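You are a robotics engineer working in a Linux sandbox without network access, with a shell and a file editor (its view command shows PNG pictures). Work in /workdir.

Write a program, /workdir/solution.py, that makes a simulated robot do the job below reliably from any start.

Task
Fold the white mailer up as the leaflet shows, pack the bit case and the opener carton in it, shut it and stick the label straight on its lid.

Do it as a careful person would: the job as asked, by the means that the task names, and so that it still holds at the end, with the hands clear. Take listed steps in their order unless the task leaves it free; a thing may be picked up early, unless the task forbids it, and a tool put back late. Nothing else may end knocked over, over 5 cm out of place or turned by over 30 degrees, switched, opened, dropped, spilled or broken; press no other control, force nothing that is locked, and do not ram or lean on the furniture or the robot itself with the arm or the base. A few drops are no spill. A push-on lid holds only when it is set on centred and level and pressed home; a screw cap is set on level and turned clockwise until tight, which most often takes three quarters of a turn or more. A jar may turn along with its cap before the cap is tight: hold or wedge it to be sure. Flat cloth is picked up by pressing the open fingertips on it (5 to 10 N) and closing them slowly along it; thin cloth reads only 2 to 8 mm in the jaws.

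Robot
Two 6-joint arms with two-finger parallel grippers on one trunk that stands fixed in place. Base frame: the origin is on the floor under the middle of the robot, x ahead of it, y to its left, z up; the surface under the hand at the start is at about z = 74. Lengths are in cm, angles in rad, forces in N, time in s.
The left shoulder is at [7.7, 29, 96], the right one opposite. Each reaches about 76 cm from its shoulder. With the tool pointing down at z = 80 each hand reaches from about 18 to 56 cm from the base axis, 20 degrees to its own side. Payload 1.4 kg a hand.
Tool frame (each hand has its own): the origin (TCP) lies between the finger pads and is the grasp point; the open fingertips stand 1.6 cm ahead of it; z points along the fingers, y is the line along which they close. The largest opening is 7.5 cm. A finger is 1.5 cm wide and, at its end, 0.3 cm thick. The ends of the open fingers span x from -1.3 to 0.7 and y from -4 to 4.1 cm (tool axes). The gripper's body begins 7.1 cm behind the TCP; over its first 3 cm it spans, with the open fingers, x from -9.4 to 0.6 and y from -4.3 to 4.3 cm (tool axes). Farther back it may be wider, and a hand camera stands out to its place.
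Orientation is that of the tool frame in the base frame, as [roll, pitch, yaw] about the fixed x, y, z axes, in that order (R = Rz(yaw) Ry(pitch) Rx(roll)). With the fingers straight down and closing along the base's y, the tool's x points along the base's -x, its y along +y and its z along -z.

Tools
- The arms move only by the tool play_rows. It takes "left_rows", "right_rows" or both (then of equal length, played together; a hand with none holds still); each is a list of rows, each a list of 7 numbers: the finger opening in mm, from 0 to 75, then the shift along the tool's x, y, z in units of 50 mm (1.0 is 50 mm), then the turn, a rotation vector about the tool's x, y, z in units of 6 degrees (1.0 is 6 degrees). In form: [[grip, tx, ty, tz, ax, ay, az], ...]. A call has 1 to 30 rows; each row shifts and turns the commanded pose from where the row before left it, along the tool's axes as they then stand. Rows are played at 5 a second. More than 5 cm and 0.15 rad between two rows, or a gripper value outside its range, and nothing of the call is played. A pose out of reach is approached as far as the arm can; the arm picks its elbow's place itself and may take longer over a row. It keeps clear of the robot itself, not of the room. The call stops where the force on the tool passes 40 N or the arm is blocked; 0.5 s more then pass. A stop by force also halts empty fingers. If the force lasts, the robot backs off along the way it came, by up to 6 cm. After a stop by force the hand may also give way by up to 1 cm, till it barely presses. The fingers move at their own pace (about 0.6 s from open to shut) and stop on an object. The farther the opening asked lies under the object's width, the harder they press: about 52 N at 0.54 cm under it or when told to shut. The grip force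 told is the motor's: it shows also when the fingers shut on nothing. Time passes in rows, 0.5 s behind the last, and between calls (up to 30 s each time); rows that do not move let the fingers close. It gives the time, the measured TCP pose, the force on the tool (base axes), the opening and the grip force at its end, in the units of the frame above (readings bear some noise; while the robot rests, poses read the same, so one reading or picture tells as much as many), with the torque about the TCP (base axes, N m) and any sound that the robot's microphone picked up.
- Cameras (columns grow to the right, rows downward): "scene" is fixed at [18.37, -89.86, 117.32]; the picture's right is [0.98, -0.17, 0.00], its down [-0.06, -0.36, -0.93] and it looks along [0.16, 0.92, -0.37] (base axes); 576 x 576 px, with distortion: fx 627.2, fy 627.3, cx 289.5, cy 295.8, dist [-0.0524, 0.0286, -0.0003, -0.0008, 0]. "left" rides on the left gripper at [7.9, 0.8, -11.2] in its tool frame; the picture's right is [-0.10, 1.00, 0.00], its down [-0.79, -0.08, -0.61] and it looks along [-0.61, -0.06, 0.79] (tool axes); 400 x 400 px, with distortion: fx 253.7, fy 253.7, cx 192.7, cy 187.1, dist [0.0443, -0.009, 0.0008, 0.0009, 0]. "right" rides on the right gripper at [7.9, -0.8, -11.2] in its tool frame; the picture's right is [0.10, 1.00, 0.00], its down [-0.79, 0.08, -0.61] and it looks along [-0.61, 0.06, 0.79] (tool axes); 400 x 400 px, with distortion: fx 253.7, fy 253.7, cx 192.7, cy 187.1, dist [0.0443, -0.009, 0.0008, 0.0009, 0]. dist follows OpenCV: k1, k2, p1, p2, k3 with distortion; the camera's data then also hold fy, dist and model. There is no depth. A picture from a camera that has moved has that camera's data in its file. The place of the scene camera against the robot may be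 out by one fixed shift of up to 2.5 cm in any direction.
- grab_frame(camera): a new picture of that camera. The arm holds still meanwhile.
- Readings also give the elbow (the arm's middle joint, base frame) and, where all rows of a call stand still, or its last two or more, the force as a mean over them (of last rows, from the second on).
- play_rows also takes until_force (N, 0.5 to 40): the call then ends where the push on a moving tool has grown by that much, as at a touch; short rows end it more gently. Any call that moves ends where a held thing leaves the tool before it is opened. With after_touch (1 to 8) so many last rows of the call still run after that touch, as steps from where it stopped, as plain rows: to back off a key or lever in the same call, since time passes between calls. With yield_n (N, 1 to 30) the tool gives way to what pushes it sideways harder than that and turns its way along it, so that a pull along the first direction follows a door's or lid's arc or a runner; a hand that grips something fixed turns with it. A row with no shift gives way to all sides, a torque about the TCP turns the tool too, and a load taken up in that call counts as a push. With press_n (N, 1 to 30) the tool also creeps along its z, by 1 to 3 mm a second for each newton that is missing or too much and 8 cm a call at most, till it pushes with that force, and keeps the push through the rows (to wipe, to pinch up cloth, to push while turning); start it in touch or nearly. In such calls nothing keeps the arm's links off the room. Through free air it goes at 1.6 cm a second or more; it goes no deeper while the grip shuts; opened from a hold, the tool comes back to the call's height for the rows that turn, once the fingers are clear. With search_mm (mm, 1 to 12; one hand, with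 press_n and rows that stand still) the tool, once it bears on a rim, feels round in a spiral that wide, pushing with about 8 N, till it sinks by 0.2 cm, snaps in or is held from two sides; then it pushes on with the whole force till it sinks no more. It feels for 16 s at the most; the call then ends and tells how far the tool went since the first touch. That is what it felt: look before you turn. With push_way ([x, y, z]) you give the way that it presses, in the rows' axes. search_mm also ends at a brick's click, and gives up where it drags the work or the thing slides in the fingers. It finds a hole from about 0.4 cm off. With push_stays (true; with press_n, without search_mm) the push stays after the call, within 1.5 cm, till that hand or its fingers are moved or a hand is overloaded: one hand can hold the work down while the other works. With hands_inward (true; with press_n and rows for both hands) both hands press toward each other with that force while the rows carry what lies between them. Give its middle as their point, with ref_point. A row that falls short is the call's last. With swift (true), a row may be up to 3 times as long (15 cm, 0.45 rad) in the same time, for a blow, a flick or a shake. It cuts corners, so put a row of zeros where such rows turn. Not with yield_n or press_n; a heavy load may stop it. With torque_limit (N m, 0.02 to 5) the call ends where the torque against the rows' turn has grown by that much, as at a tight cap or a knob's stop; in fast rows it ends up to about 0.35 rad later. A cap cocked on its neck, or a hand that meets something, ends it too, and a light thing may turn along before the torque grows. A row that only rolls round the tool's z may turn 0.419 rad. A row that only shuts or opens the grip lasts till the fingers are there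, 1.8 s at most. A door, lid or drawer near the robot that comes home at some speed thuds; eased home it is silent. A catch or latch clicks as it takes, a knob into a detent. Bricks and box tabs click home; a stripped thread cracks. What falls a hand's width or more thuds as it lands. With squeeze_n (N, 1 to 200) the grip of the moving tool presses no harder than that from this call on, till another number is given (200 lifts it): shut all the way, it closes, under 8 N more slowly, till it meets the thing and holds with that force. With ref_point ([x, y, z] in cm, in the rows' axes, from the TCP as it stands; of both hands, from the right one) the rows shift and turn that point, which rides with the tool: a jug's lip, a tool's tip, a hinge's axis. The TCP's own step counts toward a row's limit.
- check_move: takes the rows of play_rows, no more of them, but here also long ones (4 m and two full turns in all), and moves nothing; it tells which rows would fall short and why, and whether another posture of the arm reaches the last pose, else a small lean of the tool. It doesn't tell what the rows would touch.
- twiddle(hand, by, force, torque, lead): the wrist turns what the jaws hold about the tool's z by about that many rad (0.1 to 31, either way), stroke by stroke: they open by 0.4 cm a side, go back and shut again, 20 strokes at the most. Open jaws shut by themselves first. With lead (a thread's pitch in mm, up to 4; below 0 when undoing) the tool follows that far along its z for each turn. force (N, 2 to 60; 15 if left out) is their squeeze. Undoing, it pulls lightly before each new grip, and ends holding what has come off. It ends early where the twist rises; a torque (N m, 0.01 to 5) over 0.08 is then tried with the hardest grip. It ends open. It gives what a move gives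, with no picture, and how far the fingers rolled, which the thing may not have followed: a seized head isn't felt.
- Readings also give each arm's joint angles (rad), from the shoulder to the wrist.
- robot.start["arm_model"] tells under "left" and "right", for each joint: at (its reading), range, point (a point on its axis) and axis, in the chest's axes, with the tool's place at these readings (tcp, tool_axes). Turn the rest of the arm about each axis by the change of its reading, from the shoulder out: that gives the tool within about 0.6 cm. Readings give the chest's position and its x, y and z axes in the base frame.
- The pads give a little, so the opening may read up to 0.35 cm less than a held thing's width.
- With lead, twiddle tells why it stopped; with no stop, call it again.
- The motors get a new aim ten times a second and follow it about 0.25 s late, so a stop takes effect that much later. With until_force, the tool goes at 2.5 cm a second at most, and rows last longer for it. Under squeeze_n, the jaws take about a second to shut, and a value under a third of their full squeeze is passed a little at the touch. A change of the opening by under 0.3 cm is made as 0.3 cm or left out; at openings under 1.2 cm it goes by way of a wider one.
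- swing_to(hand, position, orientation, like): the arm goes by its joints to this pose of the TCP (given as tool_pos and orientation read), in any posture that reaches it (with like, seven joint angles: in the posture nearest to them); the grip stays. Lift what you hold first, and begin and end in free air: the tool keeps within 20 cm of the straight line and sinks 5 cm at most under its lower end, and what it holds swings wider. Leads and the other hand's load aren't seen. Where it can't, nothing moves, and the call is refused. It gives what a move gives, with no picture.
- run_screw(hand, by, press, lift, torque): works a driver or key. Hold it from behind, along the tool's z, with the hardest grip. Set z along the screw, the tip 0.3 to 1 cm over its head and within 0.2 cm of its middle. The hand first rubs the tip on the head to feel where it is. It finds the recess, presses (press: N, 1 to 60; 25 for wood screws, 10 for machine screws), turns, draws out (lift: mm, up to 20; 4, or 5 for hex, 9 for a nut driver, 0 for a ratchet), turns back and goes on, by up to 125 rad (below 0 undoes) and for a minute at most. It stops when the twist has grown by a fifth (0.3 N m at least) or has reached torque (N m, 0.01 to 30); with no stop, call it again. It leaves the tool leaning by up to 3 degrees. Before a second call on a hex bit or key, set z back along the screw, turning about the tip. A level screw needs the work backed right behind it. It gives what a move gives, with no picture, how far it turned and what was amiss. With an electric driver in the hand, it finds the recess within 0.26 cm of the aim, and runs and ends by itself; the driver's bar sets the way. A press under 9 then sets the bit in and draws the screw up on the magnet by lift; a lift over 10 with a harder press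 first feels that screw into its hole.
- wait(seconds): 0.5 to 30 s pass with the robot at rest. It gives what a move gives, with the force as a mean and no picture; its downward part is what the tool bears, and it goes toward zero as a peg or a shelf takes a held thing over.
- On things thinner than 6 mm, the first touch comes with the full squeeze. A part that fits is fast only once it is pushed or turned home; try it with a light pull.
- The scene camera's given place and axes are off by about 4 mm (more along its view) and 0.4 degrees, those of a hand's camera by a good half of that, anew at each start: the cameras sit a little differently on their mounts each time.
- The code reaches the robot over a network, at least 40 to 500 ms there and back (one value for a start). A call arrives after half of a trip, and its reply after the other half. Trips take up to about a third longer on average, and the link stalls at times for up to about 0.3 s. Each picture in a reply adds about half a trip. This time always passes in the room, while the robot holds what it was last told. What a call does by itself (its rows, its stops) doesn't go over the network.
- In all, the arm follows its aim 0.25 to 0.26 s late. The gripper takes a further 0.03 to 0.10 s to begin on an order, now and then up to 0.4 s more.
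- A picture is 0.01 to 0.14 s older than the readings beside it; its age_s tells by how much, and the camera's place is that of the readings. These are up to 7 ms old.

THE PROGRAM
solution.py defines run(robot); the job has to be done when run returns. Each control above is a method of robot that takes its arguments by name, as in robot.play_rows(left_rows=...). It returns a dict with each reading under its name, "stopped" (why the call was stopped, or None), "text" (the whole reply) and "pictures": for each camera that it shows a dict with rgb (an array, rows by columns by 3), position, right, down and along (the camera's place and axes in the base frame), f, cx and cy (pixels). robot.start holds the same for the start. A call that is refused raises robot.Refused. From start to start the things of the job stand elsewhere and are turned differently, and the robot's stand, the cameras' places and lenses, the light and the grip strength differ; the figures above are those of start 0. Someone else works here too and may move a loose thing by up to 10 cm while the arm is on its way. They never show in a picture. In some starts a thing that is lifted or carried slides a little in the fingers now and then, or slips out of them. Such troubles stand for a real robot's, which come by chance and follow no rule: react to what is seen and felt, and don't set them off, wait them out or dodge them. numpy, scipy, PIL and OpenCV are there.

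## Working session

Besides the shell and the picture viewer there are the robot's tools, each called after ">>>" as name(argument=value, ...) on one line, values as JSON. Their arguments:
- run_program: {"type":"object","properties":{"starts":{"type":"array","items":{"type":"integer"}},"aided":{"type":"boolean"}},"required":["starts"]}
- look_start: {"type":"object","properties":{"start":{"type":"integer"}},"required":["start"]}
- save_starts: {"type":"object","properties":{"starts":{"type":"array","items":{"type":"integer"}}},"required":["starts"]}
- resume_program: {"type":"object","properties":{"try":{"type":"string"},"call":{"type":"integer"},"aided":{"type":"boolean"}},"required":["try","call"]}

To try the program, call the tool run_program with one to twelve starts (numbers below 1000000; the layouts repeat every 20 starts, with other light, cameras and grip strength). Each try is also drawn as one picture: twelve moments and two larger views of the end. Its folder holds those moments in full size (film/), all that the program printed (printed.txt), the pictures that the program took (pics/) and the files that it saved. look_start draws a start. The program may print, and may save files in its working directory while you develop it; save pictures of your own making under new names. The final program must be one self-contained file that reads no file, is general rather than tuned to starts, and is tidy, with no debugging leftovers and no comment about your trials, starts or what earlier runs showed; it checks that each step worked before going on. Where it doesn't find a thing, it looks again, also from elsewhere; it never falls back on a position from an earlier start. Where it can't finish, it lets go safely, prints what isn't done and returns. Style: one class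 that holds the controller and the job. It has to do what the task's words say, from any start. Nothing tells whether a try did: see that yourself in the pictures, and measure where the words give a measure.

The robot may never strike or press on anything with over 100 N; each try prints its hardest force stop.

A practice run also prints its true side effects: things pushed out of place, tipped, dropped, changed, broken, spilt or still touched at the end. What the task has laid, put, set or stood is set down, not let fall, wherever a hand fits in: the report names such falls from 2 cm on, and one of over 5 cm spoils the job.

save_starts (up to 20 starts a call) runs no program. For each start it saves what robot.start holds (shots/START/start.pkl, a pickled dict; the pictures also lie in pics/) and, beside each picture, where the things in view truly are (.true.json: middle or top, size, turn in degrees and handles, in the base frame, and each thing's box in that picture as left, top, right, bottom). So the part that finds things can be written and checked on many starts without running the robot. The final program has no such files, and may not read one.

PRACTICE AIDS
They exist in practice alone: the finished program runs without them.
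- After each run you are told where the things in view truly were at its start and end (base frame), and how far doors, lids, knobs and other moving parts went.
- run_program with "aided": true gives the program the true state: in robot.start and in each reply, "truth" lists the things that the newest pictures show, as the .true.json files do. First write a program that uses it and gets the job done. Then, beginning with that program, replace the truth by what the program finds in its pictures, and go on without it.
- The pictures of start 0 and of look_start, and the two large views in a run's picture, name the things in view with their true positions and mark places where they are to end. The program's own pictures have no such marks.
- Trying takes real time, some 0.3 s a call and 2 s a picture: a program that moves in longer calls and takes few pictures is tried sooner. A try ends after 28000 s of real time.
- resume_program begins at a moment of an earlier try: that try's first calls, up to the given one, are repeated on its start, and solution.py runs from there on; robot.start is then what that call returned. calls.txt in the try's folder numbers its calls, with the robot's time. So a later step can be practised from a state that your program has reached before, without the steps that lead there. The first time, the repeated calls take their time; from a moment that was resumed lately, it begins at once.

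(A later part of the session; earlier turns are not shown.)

```bash
cd /workdir && cat src/1_geometry.py
```

```text
"""Fold a roll-end mailer, pack it, shut it and label it, with two arms.

Lengths are in cm and angles in degrees; joint angles and rotation vectors are in rad.
A frame is (x, y, yaw) on the table top. The box frame lies under the middle of the mailer's floor,
with X towards the lid and Y to the left.
A way is a fingertip pose: (position, tool axes) or (position, tool axes, force to exert).
"""
import contextlib
import itertools

import cv2
import numpy as np
from scipy.ndimage import map_coordinates
from scipy.optimize import least_squares
from scipy.spatial.transform import Rotation

LEFT, RIGHT = HANDS = ('left', 'right')
SIDE = {LEFT: 1, RIGHT: -1}
OTHER = {LEFT: RIGHT, RIGHT: LEFT}
TABLE = 74.0
ORIGIN = np.zeros(3)
EX, EY, EZ = np.eye(3)


# ---------------------------------------------------------------- rotations and frames

def vec(*values):
    return np.array(values, float)


def sin(angle):
    return np.sin(np.radians(angle))


def cos(angle):
    return np.cos(np.radians(angle))


def rotation(vector):
    return cv2.Rodrigues(np.array(vector, float))[0]


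def rotation_vector(matrix):
    return Rotation.from_matrix(matrix).as_rotvec()


def rot_x(angle):
    return rotation(EX * np.radians(angle))


def rot_y(angle):
    return rotation(EY * np.radians(angle))


def rot_z(angle):
    return rotation(EZ * np.radians(angle))


def wrap(angle, period=360):
    return (angle + period / 2) % period - period / 2


def to_base(frame, points):
    return np.asarray(points, float) @ rot_z(frame[2]).T + (frame[0], frame[1], TABLE)


def to_frame(frame, points):
    return (np.asarray(points, float) - (frame[0], frame[1], TABLE)) @ rot_z(frame[2])


def way_to_base(frame, way):
    turn = rot_z(frame[2])
    return to_base(frame, way[0]), turn @ way[1], turn @ (way[2] if len(way) > 2 else ORIGIN)


def blend(a, b, part):
    """The pose, with its force if it has one, that lies the given part of the way from a to b."""
    axes = a[1] @ rotation(part * rotation_vector(a[1].T @ b[1]))
    return (a[0] + part * (b[0] - a[0]), axes, *(f + part * (g - f) for f, g in zip(a[2:], b[2:])))


def gap(a, b):
    """Distance and turn (rad) between two poses."""
    return np.linalg.norm(b[0] - a[0]), np.linalg.norm(rotation_vector(a[1].T @ b[1]))


# ---------------------------------------------------------------- the arms

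DOWN = np.diag([-1.0, 1.0, -1.0])
TIP = vec(0, 0, 1.6)
WRIST_TO_TCP = vec(4.405, 0, 16.63)
JOINT_RANGE = np.array([[-2.583, 3.019], [-1.536, 2.059], [0.035, 3.054],
                        [-1.536, 1.536], [0.035, 3.107], [-2.059, 2.059]])
JOINT_STIFFNESS = vec(200, 300, 250, 30, 15, 15)    # N m / rad
LINK_MASS = vec(1.4, 1.0, 0.45, 0.4, 0.6)           # kg
JOINT_SAG = vec(0, 0.0007, 0.0006, 0.009, 0.014, 0.002)     # rad / N m, unseen by the motors
# The shift by which an arm makes up for the zero errors of its three wrist joints: fixed part, then per rad.
WRIST_TRIM = np.array([[0.5, 23, -4.6, -0.6], [-0.4, 0.6, -13.2, 4], [0.1, -3.4, 1.1, 0.6]])
# Spread of an arm's errors: joint zeros, camera shift and turn, sag per N m, base shift and turn.
ERROR_SPREAD = np.r_[np.radians([0.5, 0.5, 0.5, 3.5, 2, 2.5]), [0.2] * 3, [0.003] * 3,
                     [0.0005] * 3, [0.004] * 3, [0.35] * 3, [0.006] * 3]


def shoulder(hand):
    return vec(6, 30 * SIDE[hand], 96)


def forward(hand, q):
    """TCP, tool axes, and a point and the direction of each joint's axis."""
    side = SIDE[hand]
    swing = rotation(-side * q[0] * EZ)
    upper = swing @ rotation(q[1] * EY)
    lower = swing @ rotation((q[1] + q[2] - np.pi / 2) * EY)
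    link = swing @ rotation((q[1] + q[2] + q[3] - np.pi) * EY)
    wrist = link @ rotation(side * (q[4] - np.pi / 2) * EX)
    axes = wrist @ rotation(side * q[5] * EZ) @ DOWN
    points = np.cumsum([shoulder(hand), 2 * swing[:, 0], 26.4 * upper[:, 2], lower @ (24.5, 0, 6),
                        -7.4 * link[:, 2], ORIGIN], axis=0)
    directions = np.array([-side * EZ, *[swing[:, 1]] * 3, side * link[:, 0], side * wrist[:, 2]])
    return points[5] + axes @ WRIST_TO_TCP, axes, points, directions


def inverse(hand, tcp, axes):
    """Joint angles for a pose, and how far they stay from the nearest limit (negative: out of reach)."""
    side = SIDE[hand]
    wrist = tcp - axes @ WRIST_TO_TCP - shoulder(hand)
    swing = np.arctan2(wrist[1], wrist[0])
    m = rotation(-swing * EZ) @ axes @ DOWN
    pitch = np.arctan2(m[0, 2], m[2, 2])
    out = np.hypot(wrist[0], wrist[1]) - 2 + 7.4 * np.sin(pitch)
    up = wrist[2] + 7.4 * np.cos(pitch)
    upper, lower = 26.4, np.hypot(24.5, 6)
    stretch = (out ** 2 + up ** 2 - upper ** 2 - lower ** 2) / (2 * upper * lower)
    bend = np.arccos(np.clip(stretch, -1, 1))
    lift = np.arctan2(out, up) - np.arctan2(lower * np.sin(bend), upper + lower * np.cos(bend))
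    elbow = bend - np.arctan2(24.5, 6) + np.pi / 2
    q = vec(-side * swing, lift, elbow, pitch - lift - elbow + np.pi,
            np.pi / 2 - side * np.arcsin(np.clip(m[1, 2], -1, 1)), side * np.arctan2(m[1, 0], m[1, 1]))
    slack = min((q - JOINT_RANGE[:, 0]).min(), (JOINT_RANGE[:, 1] - q).min(), bend - 0.25 - max(stretch - 1, 0))
    return q, slack


def within_reach(hand, tcp, axes):
    """The pose itself or, if it is out of reach, the pose leant a little about the fingertips."""
    tip = tcp + axes @ TIP

    def slack(turn):
        return inverse(hand, tip - turn @ TIP, turn)[1]

    for _ in range(10):
        if slack(axes) < 0:
            axes = max((rotation(0.035 * axis) @ axes for axis in (EX, EY, EZ, -EX, -EY, -EZ)), key=slack)
    return tip - axes @ TIP, axes


def trunk_gap(tcp, axes):
    """How far the hand's camera and wrist stay from the robot's own foot."""
    points = tcp + np.array([(7.9, 0, -11.2), (-4.4, 0, -16.6), (-4.4, 0, -21)]) @ axes.T
    return np.maximum(points[:, 0] - 16, points[:, 2] - 86.5).min() - 3


def gravity_torques(hand, q):
    _, axes, points, directions = forward(hand, q)
    centres = np.vstack([(points[1:4] + points[2:5]) / 2, points[4] + [axes @ (0, 0, 2), axes @ (0.5, 0, 9)]])
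    levers = np.cross(centres[None] - points[:, None], -0.0981 * EZ)
    carried = np.arange(1, 6)[None] >= np.arange(6)[:, None]
    return (np.einsum('jlk,jk->jl', levers, directions) * carried) @ LINK_MASS


def true_pose(hand, q, torques, errors):
    """Where the TCP really is at these joint readings."""
    tcp, axes, points, _ = forward(hand, q + errors[:6] + (JOINT_SAG + errors[12:18]) * torques)
    trim = WRIST_TRIM @ np.r_[1, errors[3:6]] * (1, SIDE[hand], 1)
    stretch = (points[3] - points[1]) / 51.7
    tcp = tcp - stretch * 0.027 * trim[0] ** 2 / max(1 - stretch @ stretch, 0.05)    # the trim fails at full reach
    pivot, lean = vec(35, 0, TABLE), rotation(errors[21:24] + (0.0065 * SIDE[hand], -0.017, 0))
    return lean @ (tcp - pivot) + pivot + trim + errors[18:21], lean @ axes


# ---------------------------------------------------------------- the mailer

CARD = 0.26
FLOOR_X, WALL, LID = 5.4, 6.32, 10.43
LID_TOP = WALL + CARD / 2
SIZES = {'bit case': vec(10, 4.8, 1.9), 'opener carton': vec(12.8, 4.2, 1.8), 'label': vec(8, 5.8, 0)}
LEVELS = {'bit case': CARD, 'opener carton': CARD + SIZES['bit case'][2]}    # the carton lies on the case
PACKING_PLACE = vec(0.3, -0.25, 0)
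LABEL_HEIGHT, LABEL_SLANT = 7.5, 27    # how high the label lies on its feeder, and how steeply it is laid down
LABEL_PLACE = vec(0, -1.75, LID_TOP)


def mailer_panels():
    """For each panel of the flat blank: its parent, a point and the direction of its crease, its outline."""
    def whole(half):
        return np.array(half + [(x, -y) for x, y in half[::-1]])

    panels = {
        'floor': (None, None, None, whole([(-5.4, 9.33), (5.4, 9.33)])),
        'front': ('floor', vec(-5.4, 0, 0), EY, whole([(-11.6, 9), (-5.4, 9)])),
        'back': ('floor', vec(5.4, 0, 0), -EY, whole([(5.4, 9), (11.72, 9)])),
        'lid': ('back', vec(11.72, 0, 0), -EY, whole([(11.72, 8.15), (22.15, 8.15)])),
        'tuck': ('lid', vec(22.15, 0, 0), -EY,
                 whole([(22.15, 7.75), (25.6, 7.75), (26.7, 7.45), (27.55, 6.6), (27.85, 5.5)]))}
    flaps = {
        'front ear': ('front', [(-11.45, 9), (-11.35, 11.3), (-9.95, 13.75), (-6.1, 13.75), (-5.75, 13.4),
                                (-5.75, 9)]),
        'back ear': ('back', [(5.75, 9), (5.75, 13.4), (6.1, 13.75), (9.95, 13.75), (11.4, 11.4), (11.55, 9)]),
        'wing': ('lid', [(12.05, 8.15), (12.05, 9), (12.35, 9.9), (13.1, 11), (14.4, 12.2), (16.5, 13.5),
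                         (19.6, 13.5), (21.55, 8.15)]),
        'outer': ('floor', [(-5.55, 9.33), (-5.55, 15.65), (5.55, 15.65), (5.55, 9.33)]),
        'top': ('{} outer', [(-5.2, 15.65), (-5.2, 16.32), (5.2, 16.32), (5.2, 15.65)]),
        'inner': ('{} top', [(-5.2, 16.32), (-4.85, 22.25), (4.85, 22.25), (5.2, 16.32)])}
    for hand, side in SIDE.items():
        for name, (parent, outline) in flaps.items():
            panels[f'{hand} {name}'] = (parent.format(hand), vec(0, side * outline[0][1], 0), side * EX,
                                        np.array(outline)[::side] * (1, side))
    return panels


PANELS = mailer_panels()


def panel_poses(folds):
    """For each panel, the turn and shift that take it from the flat blank to the given folds."""
    poses = {'floor': (np.eye(3), ORIGIN)}
    for name, (parent, point, direction, _) in PANELS.items():
        if parent:
            turn, shift = poses[parent]
            fold, crease = rotation(direction * np.radians(folds.get(name, 0))), point + EZ * CARD / 2
            poses[name] = turn @ fold, turn @ (crease - fold @ crease) + shift
    return poses


# ---------------------------------------------------------------- ways round the mailer

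def tool(yaw=0, pitch=0, roll=0):
    """Fingers down, then rolled towards +y, pitched towards +x and turned about the vertical."""
    return rot_z(yaw) @ rot_y(-pitch) @ rot_x(roll) @ DOWN


def sided(hand, point, yaw=0, pitch=0, roll=0):
    """A way that is given for the left hand, mirrored if it is for the right."""
    side = SIDE[hand]
    return vec(*point) * (1, side, 1), tool(side * yaw, pitch, side * roll)


def shifted(way, x=0, y=0, z=0):
    return (way[0] + vec(x, y, z), *way[1:])


def pushing(way, force):
    return way[0], way[1], -force * EZ


def by_finger(way, finger, grip):
    """The way that puts the inner face of one finger (+1 or -1 along the tool's y) at this way's point."""
    return (way[0] - way[1][:, 1] * finger * grip / 20, *way[1:])


def slope(angle):
    """Direction that rises from +X by this angle; slope(angle + 90) is a panel's inside."""
    return vec(cos(angle), 0, sin(angle))


def lid_crease(back):
    return vec(FLOOR_X, 0, CARD / 2) + WALL * slope(back)


def wing_reach(wing):
    """The y to which a fingertip on the table fits under the left wing, when that stands at this angle."""
    return 8.15 + max(0.55 / np.tan(np.radians(max(wing, 14))), 1)


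def lid_lift(angle, grip=75, wing=None):
    """The left hand's lower finger under the lid, or its wing if given; the lid rises in line with the back wall."""
    radius, y, pitch, tilt = (np.interp(angle, [0, 15, 30, 45, 60, 75], values) for values in (
        [11.6, 11.5, 11.5, 11.8, 12.3, 12.5], [7, 7, 7, 6.8, 6.6, 6.5],
        [112, 105, 92, 78, 60, 45], [-22, -18, -14, -10, -4, 0]))
    if wing is not None:
        radius, y, tilt = 11.6, wing_reach(wing), -22
    point = vec(FLOOR_X, y, CARD / 2) + radius * slope(angle)
    return by_finger((point, rot_y(90 - angle) @ tool(-90, pitch) @ rot_x(tilt)), 1, grip)


def lid_pinch(back, lid, force=0):
    """The left hand's pinch on the lid; both angles are taken from the table."""
    return pushing((lid_crease(back) + 6.2 * slope(lid) + 6.5 * EY, rot_y(90 - lid) @ tool(-90, 45)), force)


def back_push(angle, force=0, off=0.5):
    """The right fingertips on the outside of the back wall."""
    point = vec(FLOOR_X, -2.5, CARD / 2) + 5.2 * slope(angle) - off * slope(angle + 90)
    return point, tool(90, 22, 12) if off < 2 else tool(80, 30, 10), force * vec(-0.25, 0, -0.97)


def front_push(angle, force=0, radius=5.0):
    """The right fingertips on the outside of the front wall."""
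    point = vec(-FLOOR_X, -3.5, CARD / 2) + radius * slope(180 - angle) + 0.5 * slope(270 - angle)
    axes = tool(90, np.interp(angle, [25, 110], [25, 38]), np.interp(angle, [25, 80, 150], [-36, -20, -10]))
    return point, axes, force * vec(0.36, 0, -0.93)


def front_pinch(angle, force=0, radius=3.2, pitch=35, y=-4.5):
    """The right hand's pinch on the front wall."""
    point = vec(-FLOOR_X, y, CARD / 2) + radius * slope(180 - angle)
    return pushing((point, rot_y(angle - 90) @ tool(90, pitch)), force)


def side_pinch(hand, z=3.0, force=0, y=9.0, roll=0):
    """A pinch from above on the hand's own double side wall."""
    return pushing((vec(-1, SIDE[hand] * y, z), rot_x(SIDE[hand] * roll) @ tool(0, 33)), force)


def ear_point(hand, wall, angle, upright):
    """A point just outside the end of an ear of the 'front' or 'back' wall."""
    ear = f'{hand} {wall} ear'
    turn, shift = panel_poses({wall: upright, ear: angle})[ear]
    return turn @ (7.4 if wall == 'back' else -7.4, SIDE[hand] * 12.6, -0.6) + shift


def flap_push(hand, y, z, roll, pitch=0, grip=0):
    """The finger farther from the box under or against the long side flap."""
    side = SIDE[hand]
    return by_finger((vec(-1, side * y, z), rot_x(side * roll) @ tool(0, pitch)), side, grip)


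def palm_press(hand, z, force=0):
    """The fingers slant down on both sides of the side wall, so that the palm between them meets its top."""
    return pushing((vec(3, SIDE[hand] * 9, z), tool(0, 44)), force)


def astride(hand, inner, outer):
    """The way and the grip that put the fingertips at these (y, z) on both sides of a side wall."""
    span, middle = np.subtract(outer, inner), np.add(inner, outer) / 2
    roll = np.degrees(np.arctan2(span[1], span[0]))
    return side_pinch(hand, middle[1], y=middle[0], roll=roll), 10 * np.hypot(*span)


def tuck_pinch(back, lid, tuck, radius=2.2, y=-3.5):
    """The right hand's pinch on the tuck flap."""
    point = lid_crease(back) + LID * slope(lid) + radius * slope(lid + tuck) + y * EY
    return point, rot_y(90 - lid - tuck) @ tool(90, 46)


def wing_pinch(hand, back, lid, wing, depth=1.8, aside=0, along=5.3):
    """A pinch on the hand's own lid wing."""
    side = SIDE[hand]
    point = lid_crease(back) + along * slope(lid) + depth * sin(wing) * slope(lid + 90)
    point[1] = side * (8.15 + aside + depth * cos(wing))
    return point, rot_y(-lid) @ rot_x(side * (wing - 90)) @ tool(0, -3)


def wing_clamp(hand, back, lid, y, over, grip=None):
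    """The way and the grip with one finger behind the lid and one on its wing, `over` above the lid."""
    side, skew = SIDE[hand], np.interp(lid, [80, 115], [12, 0])
    if grip is None:
        grip = 10 * ((8.15 - y) * sin(skew) + (over + 0.2) * cos(skew))
    finger = lid_crease(back) + 4.8 * slope(lid) + over * slope(lid + 90) + side * y * EY
    across = cos(skew) * slope(lid + 90) - side * sin(skew) * EY
    return (finger - grip / 20 * across, rot_y(90 - lid) @ rot_z(side * skew) @ tool(-90 * side, 73)), grip


def lid_push(back, lid, force=0, off=0.6):
    """The left fingertips on the outside of the lid."""
    point = lid_crease(back) + 8 * slope(lid) - off * slope(lid + 90) + 1.2 * EY
    return pushing((point, tool(-90, 45)), force)


def tuck_push(back, lid, tuck, radius=3.8):
    """The right fingertips on the outside of the tuck flap."""
    angle = lid + tuck
    off = np.interp(angle, [180, 250], [0.6, 0.45])
    point = lid_crease(back) + LID * slope(lid) + radius * slope(angle) - off * slope(angle + 90) - 1.2 * EY
    return point, rot_y(-np.interp(angle, [190, 240], [0, 15])) @ tool(90, 45)


def lid_touch(hand, x, y=0, z=0, force=0):
    """The fingertips on the shut lid, this far from the middle of the label's place."""
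    return pushing((LABEL_PLACE + (x, y, z + 0.4), tool(-90 * SIDE[hand], 46)), force)


def label_axes(droop, skew):
    """Fingers along +X, closing up and down, then turned by skew and pointed down by droop."""
    return rot_y(droop) @ rot_z(skew) @ np.array([EY, EZ, EX]).T


def label_way(hold, height):
    """The way, this high over the lid, that puts the label's far end in its place; hold is the grip's frame on it."""
    end = SIZES['label'][0] / 2
    x = end - np.sqrt((end - hold[0]) ** 2 - min(height, (end - hold[0]) * sin(LABEL_SLANT)) ** 2)
    return LABEL_PLACE + (x, hold[1], height), label_axes(LABEL_SLANT, hold[2])
```

```bash
cd /workdir && ls runs | tail -5; ls runs/151* | head -30; cat lg.sh; cat sum.sh; cat dev/stub.py; sed -n 1,80p dev/dbg.py
```

```text
151_start244
151_start245
151_start246
151_start247
152_start246
runs/151_start236:
calls.txt
film
film.png
pics
printed.txt
solution.py

runs/151_start237:
calls.txt
film
film.png
pics
printed.txt
solution.py

runs/151_start238:
calls.txt
film
film.png
pics
printed.txt
solution.py

runs/151_start239:
calls.txt
film
film.png
pics
printed.txt
#!/bin/bash
# lg.sh RUN START FROM [TO]
sed -n "/^== $3 /,/^== ${4:-zzz} /p" /workdir/runs/$1_start$2/log.txt | grep -v '^misfits\|^$' | sed 's/\. / /g; s/\.\]/]/g; s/-0 /0 /g; s/-0\]/0]/g; s/ e\[0 0 0 *\]//g' | cut -c1-${W:-200}
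#!/bin/bash
# sum.sh RUN : stages, failures and label result for every start of a run
for d in /workdir/runs/$1_start*; do echo "## ${d##*/}: $(grep '^==' $d/log.txt | awk '{printf "%s:%s ",$2,$4}')"; grep -h '^!!!!\|^LABEL\|^HOLD\|^GRASP\|^INSIDE\|leant\|thud\|Traceback' $d/log.txt | cut -c1-${W:-190} | head -${N:-12}; done
import sys; sys.path.insert(0,'/workdir/dev')
from dbg import run_stages
def run(robot): run_stages(robot)
"""development harness: logging, checkpoints, truth for look()"""
import sys,os,re,pickle,inspect,builtins,traceback,time,copy
sys.path.insert(0,'/workdir/dev')
import job
from job import *
np.set_printoptions(suppress=True,precision=1,linewidth=220)
NAME={'front':'front wall','back':'back wall','lid':'lid','tuck':'tuck flap'}
for h in HANDS: NAME.update({f'{h} {a}':f'{h} {b}' for a,b in (('front ear','front ear'),('back ear','back ear'),('wing','lid wing'),('outer','outer wall'),('top','wall top'),('inner','inner wall'))})
SHORT={k:k.replace('left ','L').replace('right ','R').replace('front ear','fe').replace('back ear','be') for k in NAME}
KEYS='prepare clear square back front left right tuck case carton wings shut peel label rub'.split()
PLUMB={'expect','look','dump','carry','find','survey','shoot_past_fingers','move','go','both','fly','press','set_grip','pinch','withdraw','play','g','<lambda>','log_call','clamp','wait','shoot','grip_item','route','<dictcomp>','<listcomp>'}
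_log=open('log.txt','w')
def log(*a): builtins.print(*a,file=_log,flush=True)
class Count:
    def __init__(s,r): s._r=r; s.n=0; s.start=r.start; s.Refused=r.Refused; s.truth={}; s.fresh=set(); s.upd(r.start); s.clock=0
    def upd(s,r):
        s.clock=r.get('clock',0) or getattr(s,'clock',0); s.fresh=set()
        for t in r.get('truth') or []: k=t['name'].replace('white mailer ',''); s.truth[k]=t; s.fresh.add(k)
    def __getattr__(s,k):
        f=getattr(s._r,k)
        def g(**kw):
            s.n+=1; r=f(**kw); s.upd(r); return r
        return g
def true_frame(T):
    m=T['white mailer']; yaw=wrap(m['yaw']+90,180); est=[(yaw,1/0.3)]
    return vec(*m['centre'][:2],yaw)
class Dbg(MailerJob):
    use_truth=True
    def __init__(s,robot):
        super().__init__(Count(robot)); s.anchor=None; s.trace=[]; s.stage=''; s.nlook=0; s.shots=[]; s.last={}
    @property
    def aided(s): return bool(s.robot.truth)
    def true_box(s):
        T=s.robot.truth; f=true_frame(T); ys=[f[2]]; w=[1.]
        for k in ('front wall','back wall','left outer wall','right outer wall'):
            if k in s.robot.fresh:
                a=T[k]['axis']; ys.append(f[2]+wrap(np.degrees(np.arctan2(a[1],a[0]))-f[2],90)); w.append(1.)
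        f[2]=np.average(ys,weights=w); return f
    def mine(s,f):
        if s.anchor is None: return f
        t,m=s.anchor; return vec(*to_base(m,to_frame(t,(f[0],f[1],TABLE)))[:2],f[2]+m[2]-t[2])
    def true_state(s):
        T=s.robot.truth; st={k:T[v]['now'] for k,v in NAME.items() if v in T}; st.update(zip(('x','y','yaw'),s.mine(s.true_box()))); return st
    def where(s):
        for f in inspect.stack(0)[1:]:
            if f.function not in PLUMB and f.function!='where': return f'{f.function}:{f.lineno}'
    def report(s):
        if not s.aided: return ''
        st=s.true_state(); b=frame_of(st); out=[f"{SHORT[k]}{'' if NAME[k] in s.robot.fresh else '?'} {st[k]:.0f}" for k in NAME if k in st and abs(st[k]-s.last.get(k,0))>1.5]
        for k in NAME:
            if k in st and abs(st[k]-s.last.get(k,0))>1.5: s.last[k]=st[k]
        d=np.r_[to_frame(s.box,(b[0],b[1],TABLE))[:2],b[2]-s.box[2]]; tilt=s.robot.truth['white mailer']['tilt']
        for k in ITEMS:
            if k in s.robot.fresh and s.anchor is not None and s.stage in('case','carton','wings','shut'):
                v=s.robot.truth[k]; p=np.r_[to_frame(b,to_base(s.anchor[1],to_frame(s.anchor[0],v['centre']))),wrap(v['yaw']+s.anchor[1][2]-s.anchor[0][2]-b[2]-90,180)]
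                if abs(p[1])<6 and np.abs((p-s.last.get(k,99))*(1,1,1,.1)).max()>0.25: out.append(f'{k[0]}{p}'); s.last[k]=p
        if np.abs((d-s.last.get('box',ORIGIN))*(1,1,0.2)).max()>0.15 or tilt: out.append(f'box{d}'+(f't{tilt}' if tilt else '')); s.last['box']=d
        return '| '+' '.join(out) if out else ''
    def log_call(s,hands,stop=None):
        r=s.reading; t=f"{s.robot.n} [{r['clock']:.0f}] {s.where()}"
        for h in hands:
            p,R=s.tip(h); a=s.aim(h); t+=f" {h[0].upper()}{p} e{p-a[0]} F{(rot_z(-s.box[2])@r[h+'_contact_force']).round().astype(int)} o{r[h+'_opening']}"
        odd=[l[:130] for l in r['text'].split('\n') if not l.startswith(('left_','right_','chest','clock','stops so far','truth')) and 'joints allow' not in l and 'changed by as much' not in l and l.strip()]
        log(re.sub(r'\[ +','[',re.sub(r'  +',' ',t)),s.report(),*(['!!',stop] if stop else []),*odd)
        s.trace.append(dict(n=s.robot.n,stage=s.stage,where=s.where(),box=s.box.copy(),tips={h:s.tip(h,ORIGIN) for h in HANDS},open={h:s.opening(h) for h in HANDS},state=s.true_state() if s.aided else None,
            things={k:s.robot.truth[k] for k in SIZES if k in s.robot.fresh},reading={k:v for k,v in r.items() if k not in('pictures','truth','text')}))
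    def play(s,path,**o):
        stop=super().play(path,**o); s.log_call(list(path[0]),stop); return stop
    def wait(s,t): super().wait(t); s.log_call([])
    def shoot(s,c):
        shot=super().shoot(c); s.shots.append(shot); s.fresh_truth=getattr(s,'fresh_truth',set())|s.robot.fresh; return shot
    def dump(s,tag,**kw):
        slim=[{k:v for k,v in x.items() if k not in('hue','green','light')} for x in s.shots]; s.shots=[]; s.nlook+=1
        pickle.dump(dict(shots=slim,stage=s.stage,where=s.where(),hues=s.wood_hues,errors=s.errors,truth=s.true_state() if s.aided else None,fresh=s.fresh_truth,things={k:s.robot.truth.get(k) for k in SIZES},anchor=s.anchor,
            tips={h:s.tip(h,ORIGIN) for h in HANDS},open={h:s.opening(h) for h in HANDS},**kw),open(f'{tag}_{s.robot.n:03d}.pkl','wb')); s.fresh_truth=set()
    def survey(s,stations):
        s.shots=[]; cal=job.calibrate
        def spy(*a):
            out=cal(*a); log('misfits',[m['camera'][0] for m,*_ in a[0]],out[2]); return out
        job.calibrate=spy
```

```bash
cd /workdir && python3 tmp/montage.py 151; ls tmp | tail -40
```

```text
st_packed4.pkl
st_packed5.pkl
st_peeled.pkl
st_pinch3.pkl
st_ratchet.pkl
st_right4.pkl
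st_roll.pkl
st_roof.pkl
st_rside.pkl
st_scoop.pkl
st_scoop2.pkl
st_scoop3.pkl
st_scoop4.pkl
st_seat3.pkl
st_seat4.pkl
st_shut5.pkl
st_side.pkl
st_tapped.pkl
st_tip.pkl
st_wing.pkl
st_wings4.pkl
st_wings5.pkl
st_wrenched4.pkl
st_wrenched5.pkl
stations.pkl
t.py
t1.py
t_cal.py
t_cal2.py
t_tip.py
th2.py
things.py
tucklook.py
v.png
v.py
v246.png
v247.png
votes.py
walls.png
z232.png
```

View /workdir/tmp/montage_151.png

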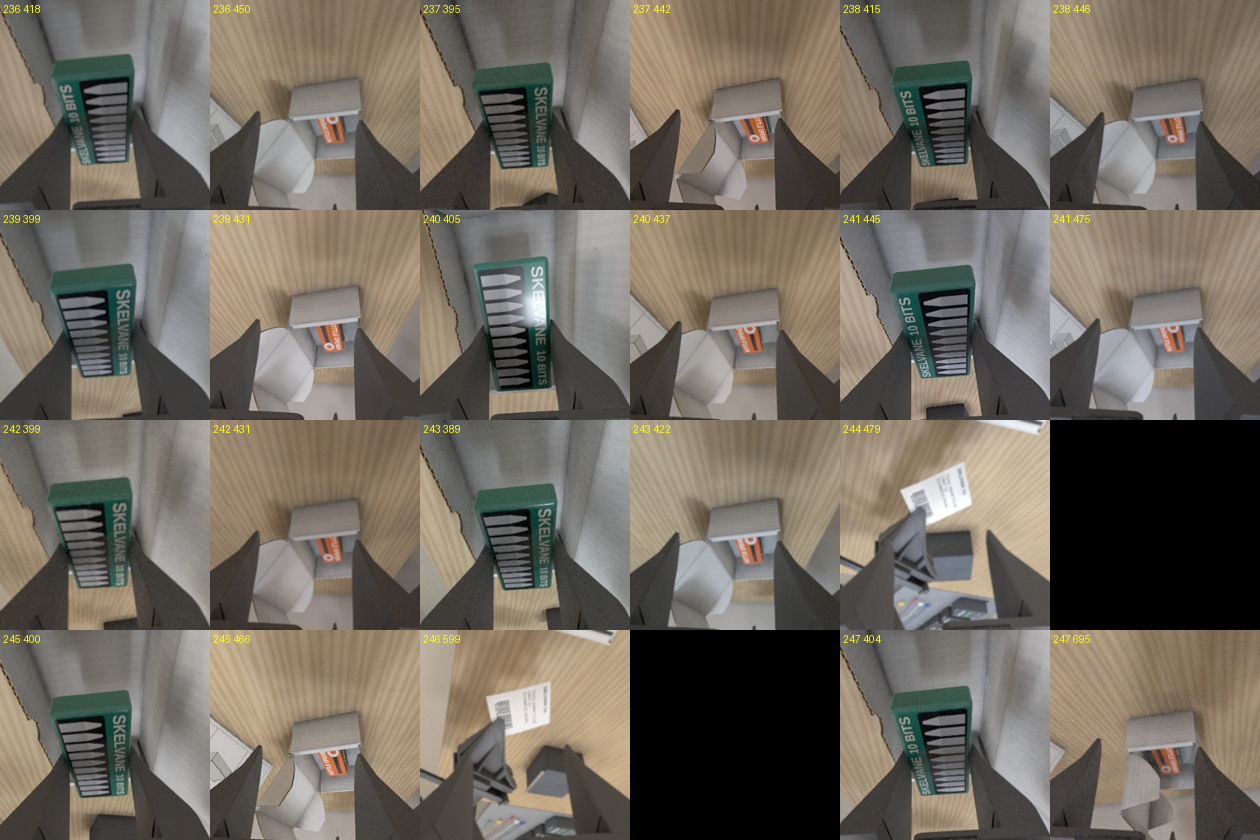

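```bash
cd /workdir && cat runs/151_start246/printed.txt; sed -n 1,140p runs/151_start246/calls.txt | cut -c1-170; ls runs/152_start246
```

```text
Trying to pack the opener carton: the opener carton is not seen where it was.
Trying to pack the opener carton: the opener carton is not seen where it was.
Trying to pack the opener carton: the left hand missed the opener carton.
Trying to pack the opener carton: the left hand missed the opener carton.
Trying to pack the opener carton: the left hand missed the opener carton.
1 0.1 s grab_frame
2 0.2 s grab_frame
3 0.4 s grab_frame
4 3.0 s play_rows
5 3.1 s grab_frame
6 3.3 s grab_frame
7 6.5 s play_rows
8 6.6 s grab_frame
9 6.8 s grab_frame
10 6.9 s grab_frame
11 10.0 s play_rows
12 10.1 s grab_frame
13 10.3 s grab_frame
14 11.8 s play_rows
15 11.9 s grab_frame
16 12.1 s grab_frame
17 15.4 s play_rows
18 15.5 s grab_frame
19 15.6 s grab_frame
20 22.5 s play_rows
21 22.6 s grab_frame
22 25.8 s play_rows
23 25.9 s grab_frame
24 29.1 s play_rows
25 29.2 s grab_frame
26 31.6 s play_rows
27 31.7 s grab_frame
28 35.6 s play_rows
29 35.7 s grab_frame
30 36.0 s grab_frame
31 36.1 s grab_frame
32 38.2 s play_rows
33 40.0 s play_rows
34 43.1 s play_rows
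35 44.3 s play_rows
36 45.9 s play_rows
37 46.0 s grab_frame
38 46.2 s grab_frame
39 46.3 s grab_frame
40 48.6 s play_rows
41 50.4 s play_rows
42 52.5 s play_rows
43 53.7 s play_rows
44 55.1 s play_rows
45 55.2 s grab_frame
46 55.4 s grab_frame
47 55.5 s grab_frame
48 57.6 s play_rows
49 59.4 s play_rows
50 61.5 s play_rows
51 62.7 s play_rows
52 64.1 s play_rows
53 64.2 s grab_frame
54 64.4 s grab_frame
55 64.5 s grab_frame
56 67.0 s play_rows
57 67.1 s grab_frame
58 67.3 s grab_frame
59 69.6 s play_rows
60 69.7 s grab_frame
61 69.8 s grab_frame
62 70.0 s grab_frame
63 72.3 s play_rows
64 72.4 s grab_frame
65 72.5 s grab_frame
66 75.8 s play_rows
67 75.9 s grab_frame
68 76.0 s grab_frame
69 78.3 s play_rows
70 78.4 s grab_frame
71 78.6 s grab_frame
72 81.1 s play_rows
73 81.2 s grab_frame
74 81.3 s grab_frame
75 84.1 s play_rows
76 84.2 s grab_frame
77 84.4 s grab_frame
78 87.6 s play_rows
79 87.7 s grab_frame
80 87.8 s grab_frame
81 97.3 s play_rows
82 97.4 s grab_frame
83 97.6 s grab_frame
84 97.7 s grab_frame
85 101.8 s play_rows
86 104.4 s play_rows
87 105.7 s play_rows
88 107.1 s play_rows
89 108.5 s play_rows
90 110.9 s play_rows
91 114.8 s play_rows
92 116.8 s play_rows
93 120.2 s play_rows
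94 120.3 s grab_frame
95 120.5 s grab_frame
96 120.6 s grab_frame
97 125.2 s play_rows
98 127.8 s play_rows
99 129.1 s play_rows
100 130.7 s play_rows
101 133.3 s play_rows
102 137.0 s play_rows
103 139.6 s wait
104 142.5 s play_rows
105 147.1 s play_rows
106 148.4 s play_rows
107 149.8 s play_rows
108 150.6 s play_rows
109 151.4 s play_rows
110 152.4 s play_rows
111 154.8 s play_rows
112 156.9 s play_rows
113 158.8 s play_rows
114 160.2 s play_rows
115 160.3 s grab_frame
116 160.4 s grab_frame
117 160.6 s grab_frame
118 162.1 s play_rows
119 163.5 s play_rows
120 163.6 s grab_frame
121 163.8 s grab_frame
122 163.9 s grab_frame
123 165.3 s play_rows
124 166.9 s play_rows
125 167.0 s grab_frame
126 167.1 s grab_frame
127 167.3 s grab_frame
128 170.1 s play_rows
129 172.7 s play_rows
130 174.8 s play_rows
131 176.4 s play_rows
132 179.1 s wait
133 180.9 s play_rows
134 185.5 s wait
135 186.7 s play_rows
136 188.5 s play_rows
137 191.0 s play_rows
138 193.4 s play_rows
139 194.7 s play_rows
140 196.1 s play_rows
calls.txt
ck_back.pkl
ck_carton.pkl
ck_case.pkl
ck_clear.pkl
ck_end.pkl
ck_front.pkl
ck_left.pkl
ck_prepare.pkl
ck_right.pkl
ck_square.pkl
ck_tuck.pkl
fail_147.pkl
film
film.png
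find_023.pkl
find_027.pkl
find_363.pkl
find_384.pkl
log.txt
look_088.pkl
look_109.pkl
look_114.pkl
look_119.pkl
look_135.pkl
look_157.pkl
look_176.pkl
look_194.pkl
look_205.pkl
look_217.pkl
look_226.pkl
look_258.pkl
look_269.pkl
look_281.pkl
look_290.pkl
look_330.pkl
look_338.pkl
look_350.pkl
look_360.pkl
look_381.pkl
pics
printed.txt
solution.py
survey_019.pkl
survey_072.pkl
trace.pkl
```

```bash
cd /workdir && cat tmp/montage.py; ls runs/151_start236/pics | tail -30; ls runs/151_start236/film; sed -n 80,200p dev/dbg.py | cut -c1-260
```

```text
import sys,glob,json,numpy as np
from PIL import Image,ImageDraw
run=sys.argv[1]; dirs=sorted(glob.glob(f'/workdir/runs/{run}_start*')); S=210
out=Image.new('RGB',(6*S,S*((len(dirs)+2)//3)))
def counts(f):
    a=np.asarray(Image.open(f).convert('RGB'),float)+2; g=np.log(a[...,1]/a[...,0]); lit=a.mean(2)>22
    return ((g<-0.55)&lit).sum(),((g>0.25)&lit).sum()
for i,d in enumerate(dirs):
    files=sorted(glob.glob(d+'/pics/*_left.png')); files=files[len(files)//2:]
    near=[f for f in files if json.load(open(f[:-4]+'.json'))['position'][1]<27]
    case=max(near,key=lambda f:counts(f)[1] if counts(f)[0]<300 and json.load(open(f[:-4]+'.json'))['position'][2]>92 else 0)
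    rights=[f for f in sorted(glob.glob(d+'/pics/*_right.png')) if f.split('/')[-1]>case.split('/')[-1] and counts(f)[0]>400]
    carton=max(rights[-3:],key=lambda f:counts(f)[1]) if rights else None
    for k,f in enumerate((case,carton)):
        if f:
            im=Image.open(f).convert('RGB').crop((60,0,340,280)).point(lambda v:255*(v/255)**0.7).resize((S,S)); ImageDraw.Draw(im).text((3,3),d[-3:]+' '+f.split('/')[-1][:3],fill=(255,255,0))
            out.paste(im,((i%3*2+k)*S,i//3*S))
out.save(f'/workdir/tmp/montage_{run}.png')
507_right.json
507_right.png
509_right.json
509_right.png
514_right.json
514_right.png
517_left.json
517_left.png
519_left.json
519_left.png
520_right.json
520_right.png
521_scene.json
521_scene.png
532_left.json
532_left.png
534_left.json
534_left.png
535_right.json
535_right.png
536_scene.json
536_scene.png
547_left.json
547_left.png
548_right.json
548_right.png
549_scene.json
549_scene.png
551_left.json
551_left.png
00_0s.png
01_39s.png
02_106s.png
03_161s.png
04_268s.png
05_364s.png
06_465s.png
07_534s.png
08_660s.png
09_734s.png
10_887s.png
11_927s.png
        job.calibrate=spy
        try: super().survey(stations)
        finally: job.calibrate=cal; s.dump('survey',box=s.box.copy())
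        if s.aided: s.anchor=(s.true_box(),s.box.copy()); log('anchor',s.anchor)
        for h in HANDS: log(h,np.degrees(s.errors[h][:6]),s.errors[h][6:]/ERROR_SPREAD[6:])
    def find(s,hand,name,near=None):
        s.shots=[]
        try:
            f=super().find(hand,name,near)
            if s.aided and name in s.robot.truth:
                t=s.robot.truth[name]; g=s.mine(vec(*t['centre'][:2],t['yaw']+90*(name=='label'))); log('found',name,f,'error',(f-g)[:2].round(2).tolist(),round(wrap(f[2]-g[2],180),1),'pictures',len(s.shots))
            return f
        finally: s.dump('find',name=name)
    def look(s,doubts=None,steady=False):
        s.shots=[]; prior=dict(s.folds,x=s.box[0],y=s.box[1],yaw=s.box[2]); fe,mo=job.fit_edges,job.match_outline; q=[]
        def spy(*a):
            out=fe(*a); q.append(f'{(np.abs(out[2])<0.7).sum()}/{len(out[2])}'); return out
        def spy2(*a):
            out=mo(*a); q.append(f'w{out[1]:.2f}'); return out
        job.fit_edges,job.match_outline=spy,spy2
        try: super().look(doubts,steady)
        finally:
            job.fit_edges,job.match_outline=fe,mo; s.dump('look',prior=prior,doubts=doubts,result=dict(s.folds,x=s.box[0],y=s.box[1],yaw=s.box[2]))
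            t=f"{s.robot.n} LOOK {s.where()} {s.box} "+' '.join(f'{SHORT[k]}{v:.0f}' for k,v in s.folds.items() if k in SHORT and abs(v-prior[k])>2.5)+' '+' '.join(q)+(f' off{s.carton_offset:.1f}' if getattr(s,'carton_offset',0) else '')
            if s.aided:
                st=s.true_state(); t+=f' ERR {s.box-frame_of(st)} '+' '.join(f'{SHORT[k]}{s.folds[k]-st[k]:+.0f}' for k in NAME if k in st and abs(s.folds[k]-st[k])>3.5)
            log(re.sub(r'\[ +','[',re.sub(r'  +',' ',t)))
    def attempt(s,name,*actions):
        def wrapped(a):
            def f():
                try: a()
                except (RuntimeError,s.robot.Refused) as e:
                    log('!!!! FAIL',name,e,[f'{x.name}:{x.lineno}' for x in traceback.extract_tb(e.__traceback__)[1:] if x.name not in PLUMB]); pickle.dump(s.trace,open('trace.pkl','wb'))
                    s.shots=[]; s.shoot('scene'); s.dump('fail'); raise
            return f
        return super().attempt(name,*map(wrapped,actions))
    def steps(s): return [x for x,k in zip(super().steps(),KEYS) if k in s.todo]
    def complete(s,name,*a):
        s.stage=KEYS[[x[0] for x in MailerJob.steps(s)].index(name)]; s.save(s.stage); return super().complete(name,*a)
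    def measure_hold(s,hold):
        s.shots=[]; out=super().measure_hold(hold); n=len(s.shots); s.dump('hold'); t=s.robot.truth.get('label'); p,R=s.tip(RIGHT,ORIGIN); F=R@label_axes(0,hold[2]).T
        log('HOLD',hold,out,'pictures',n,*(['true skew',round(np.degrees(np.arctan2(F[1,0],F[0,0]))+hold[2]-(t['yaw']+90),1),t['centre'],t['tilt'],p] if t else [])); return out
    def label_grasp(s,label):
        out=super().label_grasp(label); log('GRASP',out); return out
    def label_on_lid(s):
        try: return super().label_on_lid()
        finally:
            s.dump('done')
            if s.aided: t=s.robot.truth['label']; b=s.true_box(); log('LABEL',to_frame(b,t['centre']),round(wrap(t['yaw']+90-b[2],180),1),t['tilt'])
    def look_flat(s):
        super().look_flat(); s.shots=[]; log('FLAT',s.box,s.report())
    def save(s,name):
        d={k:v for k,v in s.__dict__.items() if k not in('robot','trace','shots','reading')}
        pickle.dump((d,s.robot.n,s.robot.truth),open(f'ck_{name}.pkl','wb')); pickle.dump(s.trace,open('trace.pkl','wb')); log('==',name,'call',s.robot.n)
    def load(s,run,name):
        d,s.robot.n,s.robot.truth=pickle.load(open(f'/workdir/runs/{run}/ck_{name}.pkl','rb')); s.robot.upd(s.robot.start); s.__dict__.update(d); s.fresh_truth=set()
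def run_stages(robot,resume=None,upto='rub',cls=Dbg,begin=None,**attrs):
    j=cls(robot); first=0
    if resume: j.load(*resume); first=KEYS.index(begin or resume[1])
    j.__dict__.update(attrs); j.todo=KEYS[first:KEYS.index(upto)+1]
    try: j.run(); j.save('end')
    except Exception as e:
        log(traceback.format_exc()[-900:]); print('CRASH',j.stage,repr(e)); pickle.dump(j.trace,open('trace.pkl','wb'))

class Watch(Dbg):
    """keeps the truth fresh with scene pictures in the named methods"""
    watch=('swing_lid',)
    def play(s,path,**o):
        stop=MailerJob.play(s,path,**o)
        if s.where().split(':')[0] in s.watch: r=s.reading; s.robot.grab_frame(camera='scene'); s.reading=r
        s.log_call(list(path[0]),stop); return stop

class WatchLabel(Dbg):
    def play(s,path,**o):
        stop=MailerJob.play(s,path,**o); on=s.where().split(':')[0] in ('lay_label',)
        if on: r=s.reading; s.robot.grab_frame(camera='left'); s.robot.grab_frame(camera='scene'); s.reading=r
        s.log_call(list(path[0]),stop)
        if on and s.aided:
            t=s.robot.truth['label']; b=s.true_box(); log('    label',to_frame(b,t['centre']),round(wrap(t['yaw']+90-b[2],180),1),t['tilt'],t['size'])
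        return stop

class Inside(Dbg):
    """logs the view from the front; may pack the case off centre"""
    shove=None
    def packing_place(s):
        f=super().packing_place()
        if s.stage=='case' and s.shove: f[:2]+=(rot_z(s.box[2])@vec(0,s.shove,0))[:2]
        return f
    def look_inside(s):
        s.shots=[]; out=super().look_inside(); true={}
        if s.aided:
            b=frame_of(s.true_state())
            for k in ITEMS:
                v=s.robot.truth[k]; true[k]=np.r_[to_frame(b,to_base(s.anchor[1],to_frame(s.anchor[0],v['centre'])))[:2]-PACKING_PLACE[:2],wrap(v['yaw']+s.anchor[1][2]-s.anchor[0][2]-b[2]-90,180)]
        s.dump('inside',box=s.box.copy(),folds=dict(s.folds),true=true); log('INSIDE',s.robot.n,{k[0]:round(float(v),2) for k,v in out.items()},'true',{k[0]:v for k,v in true.items()}); return out
```

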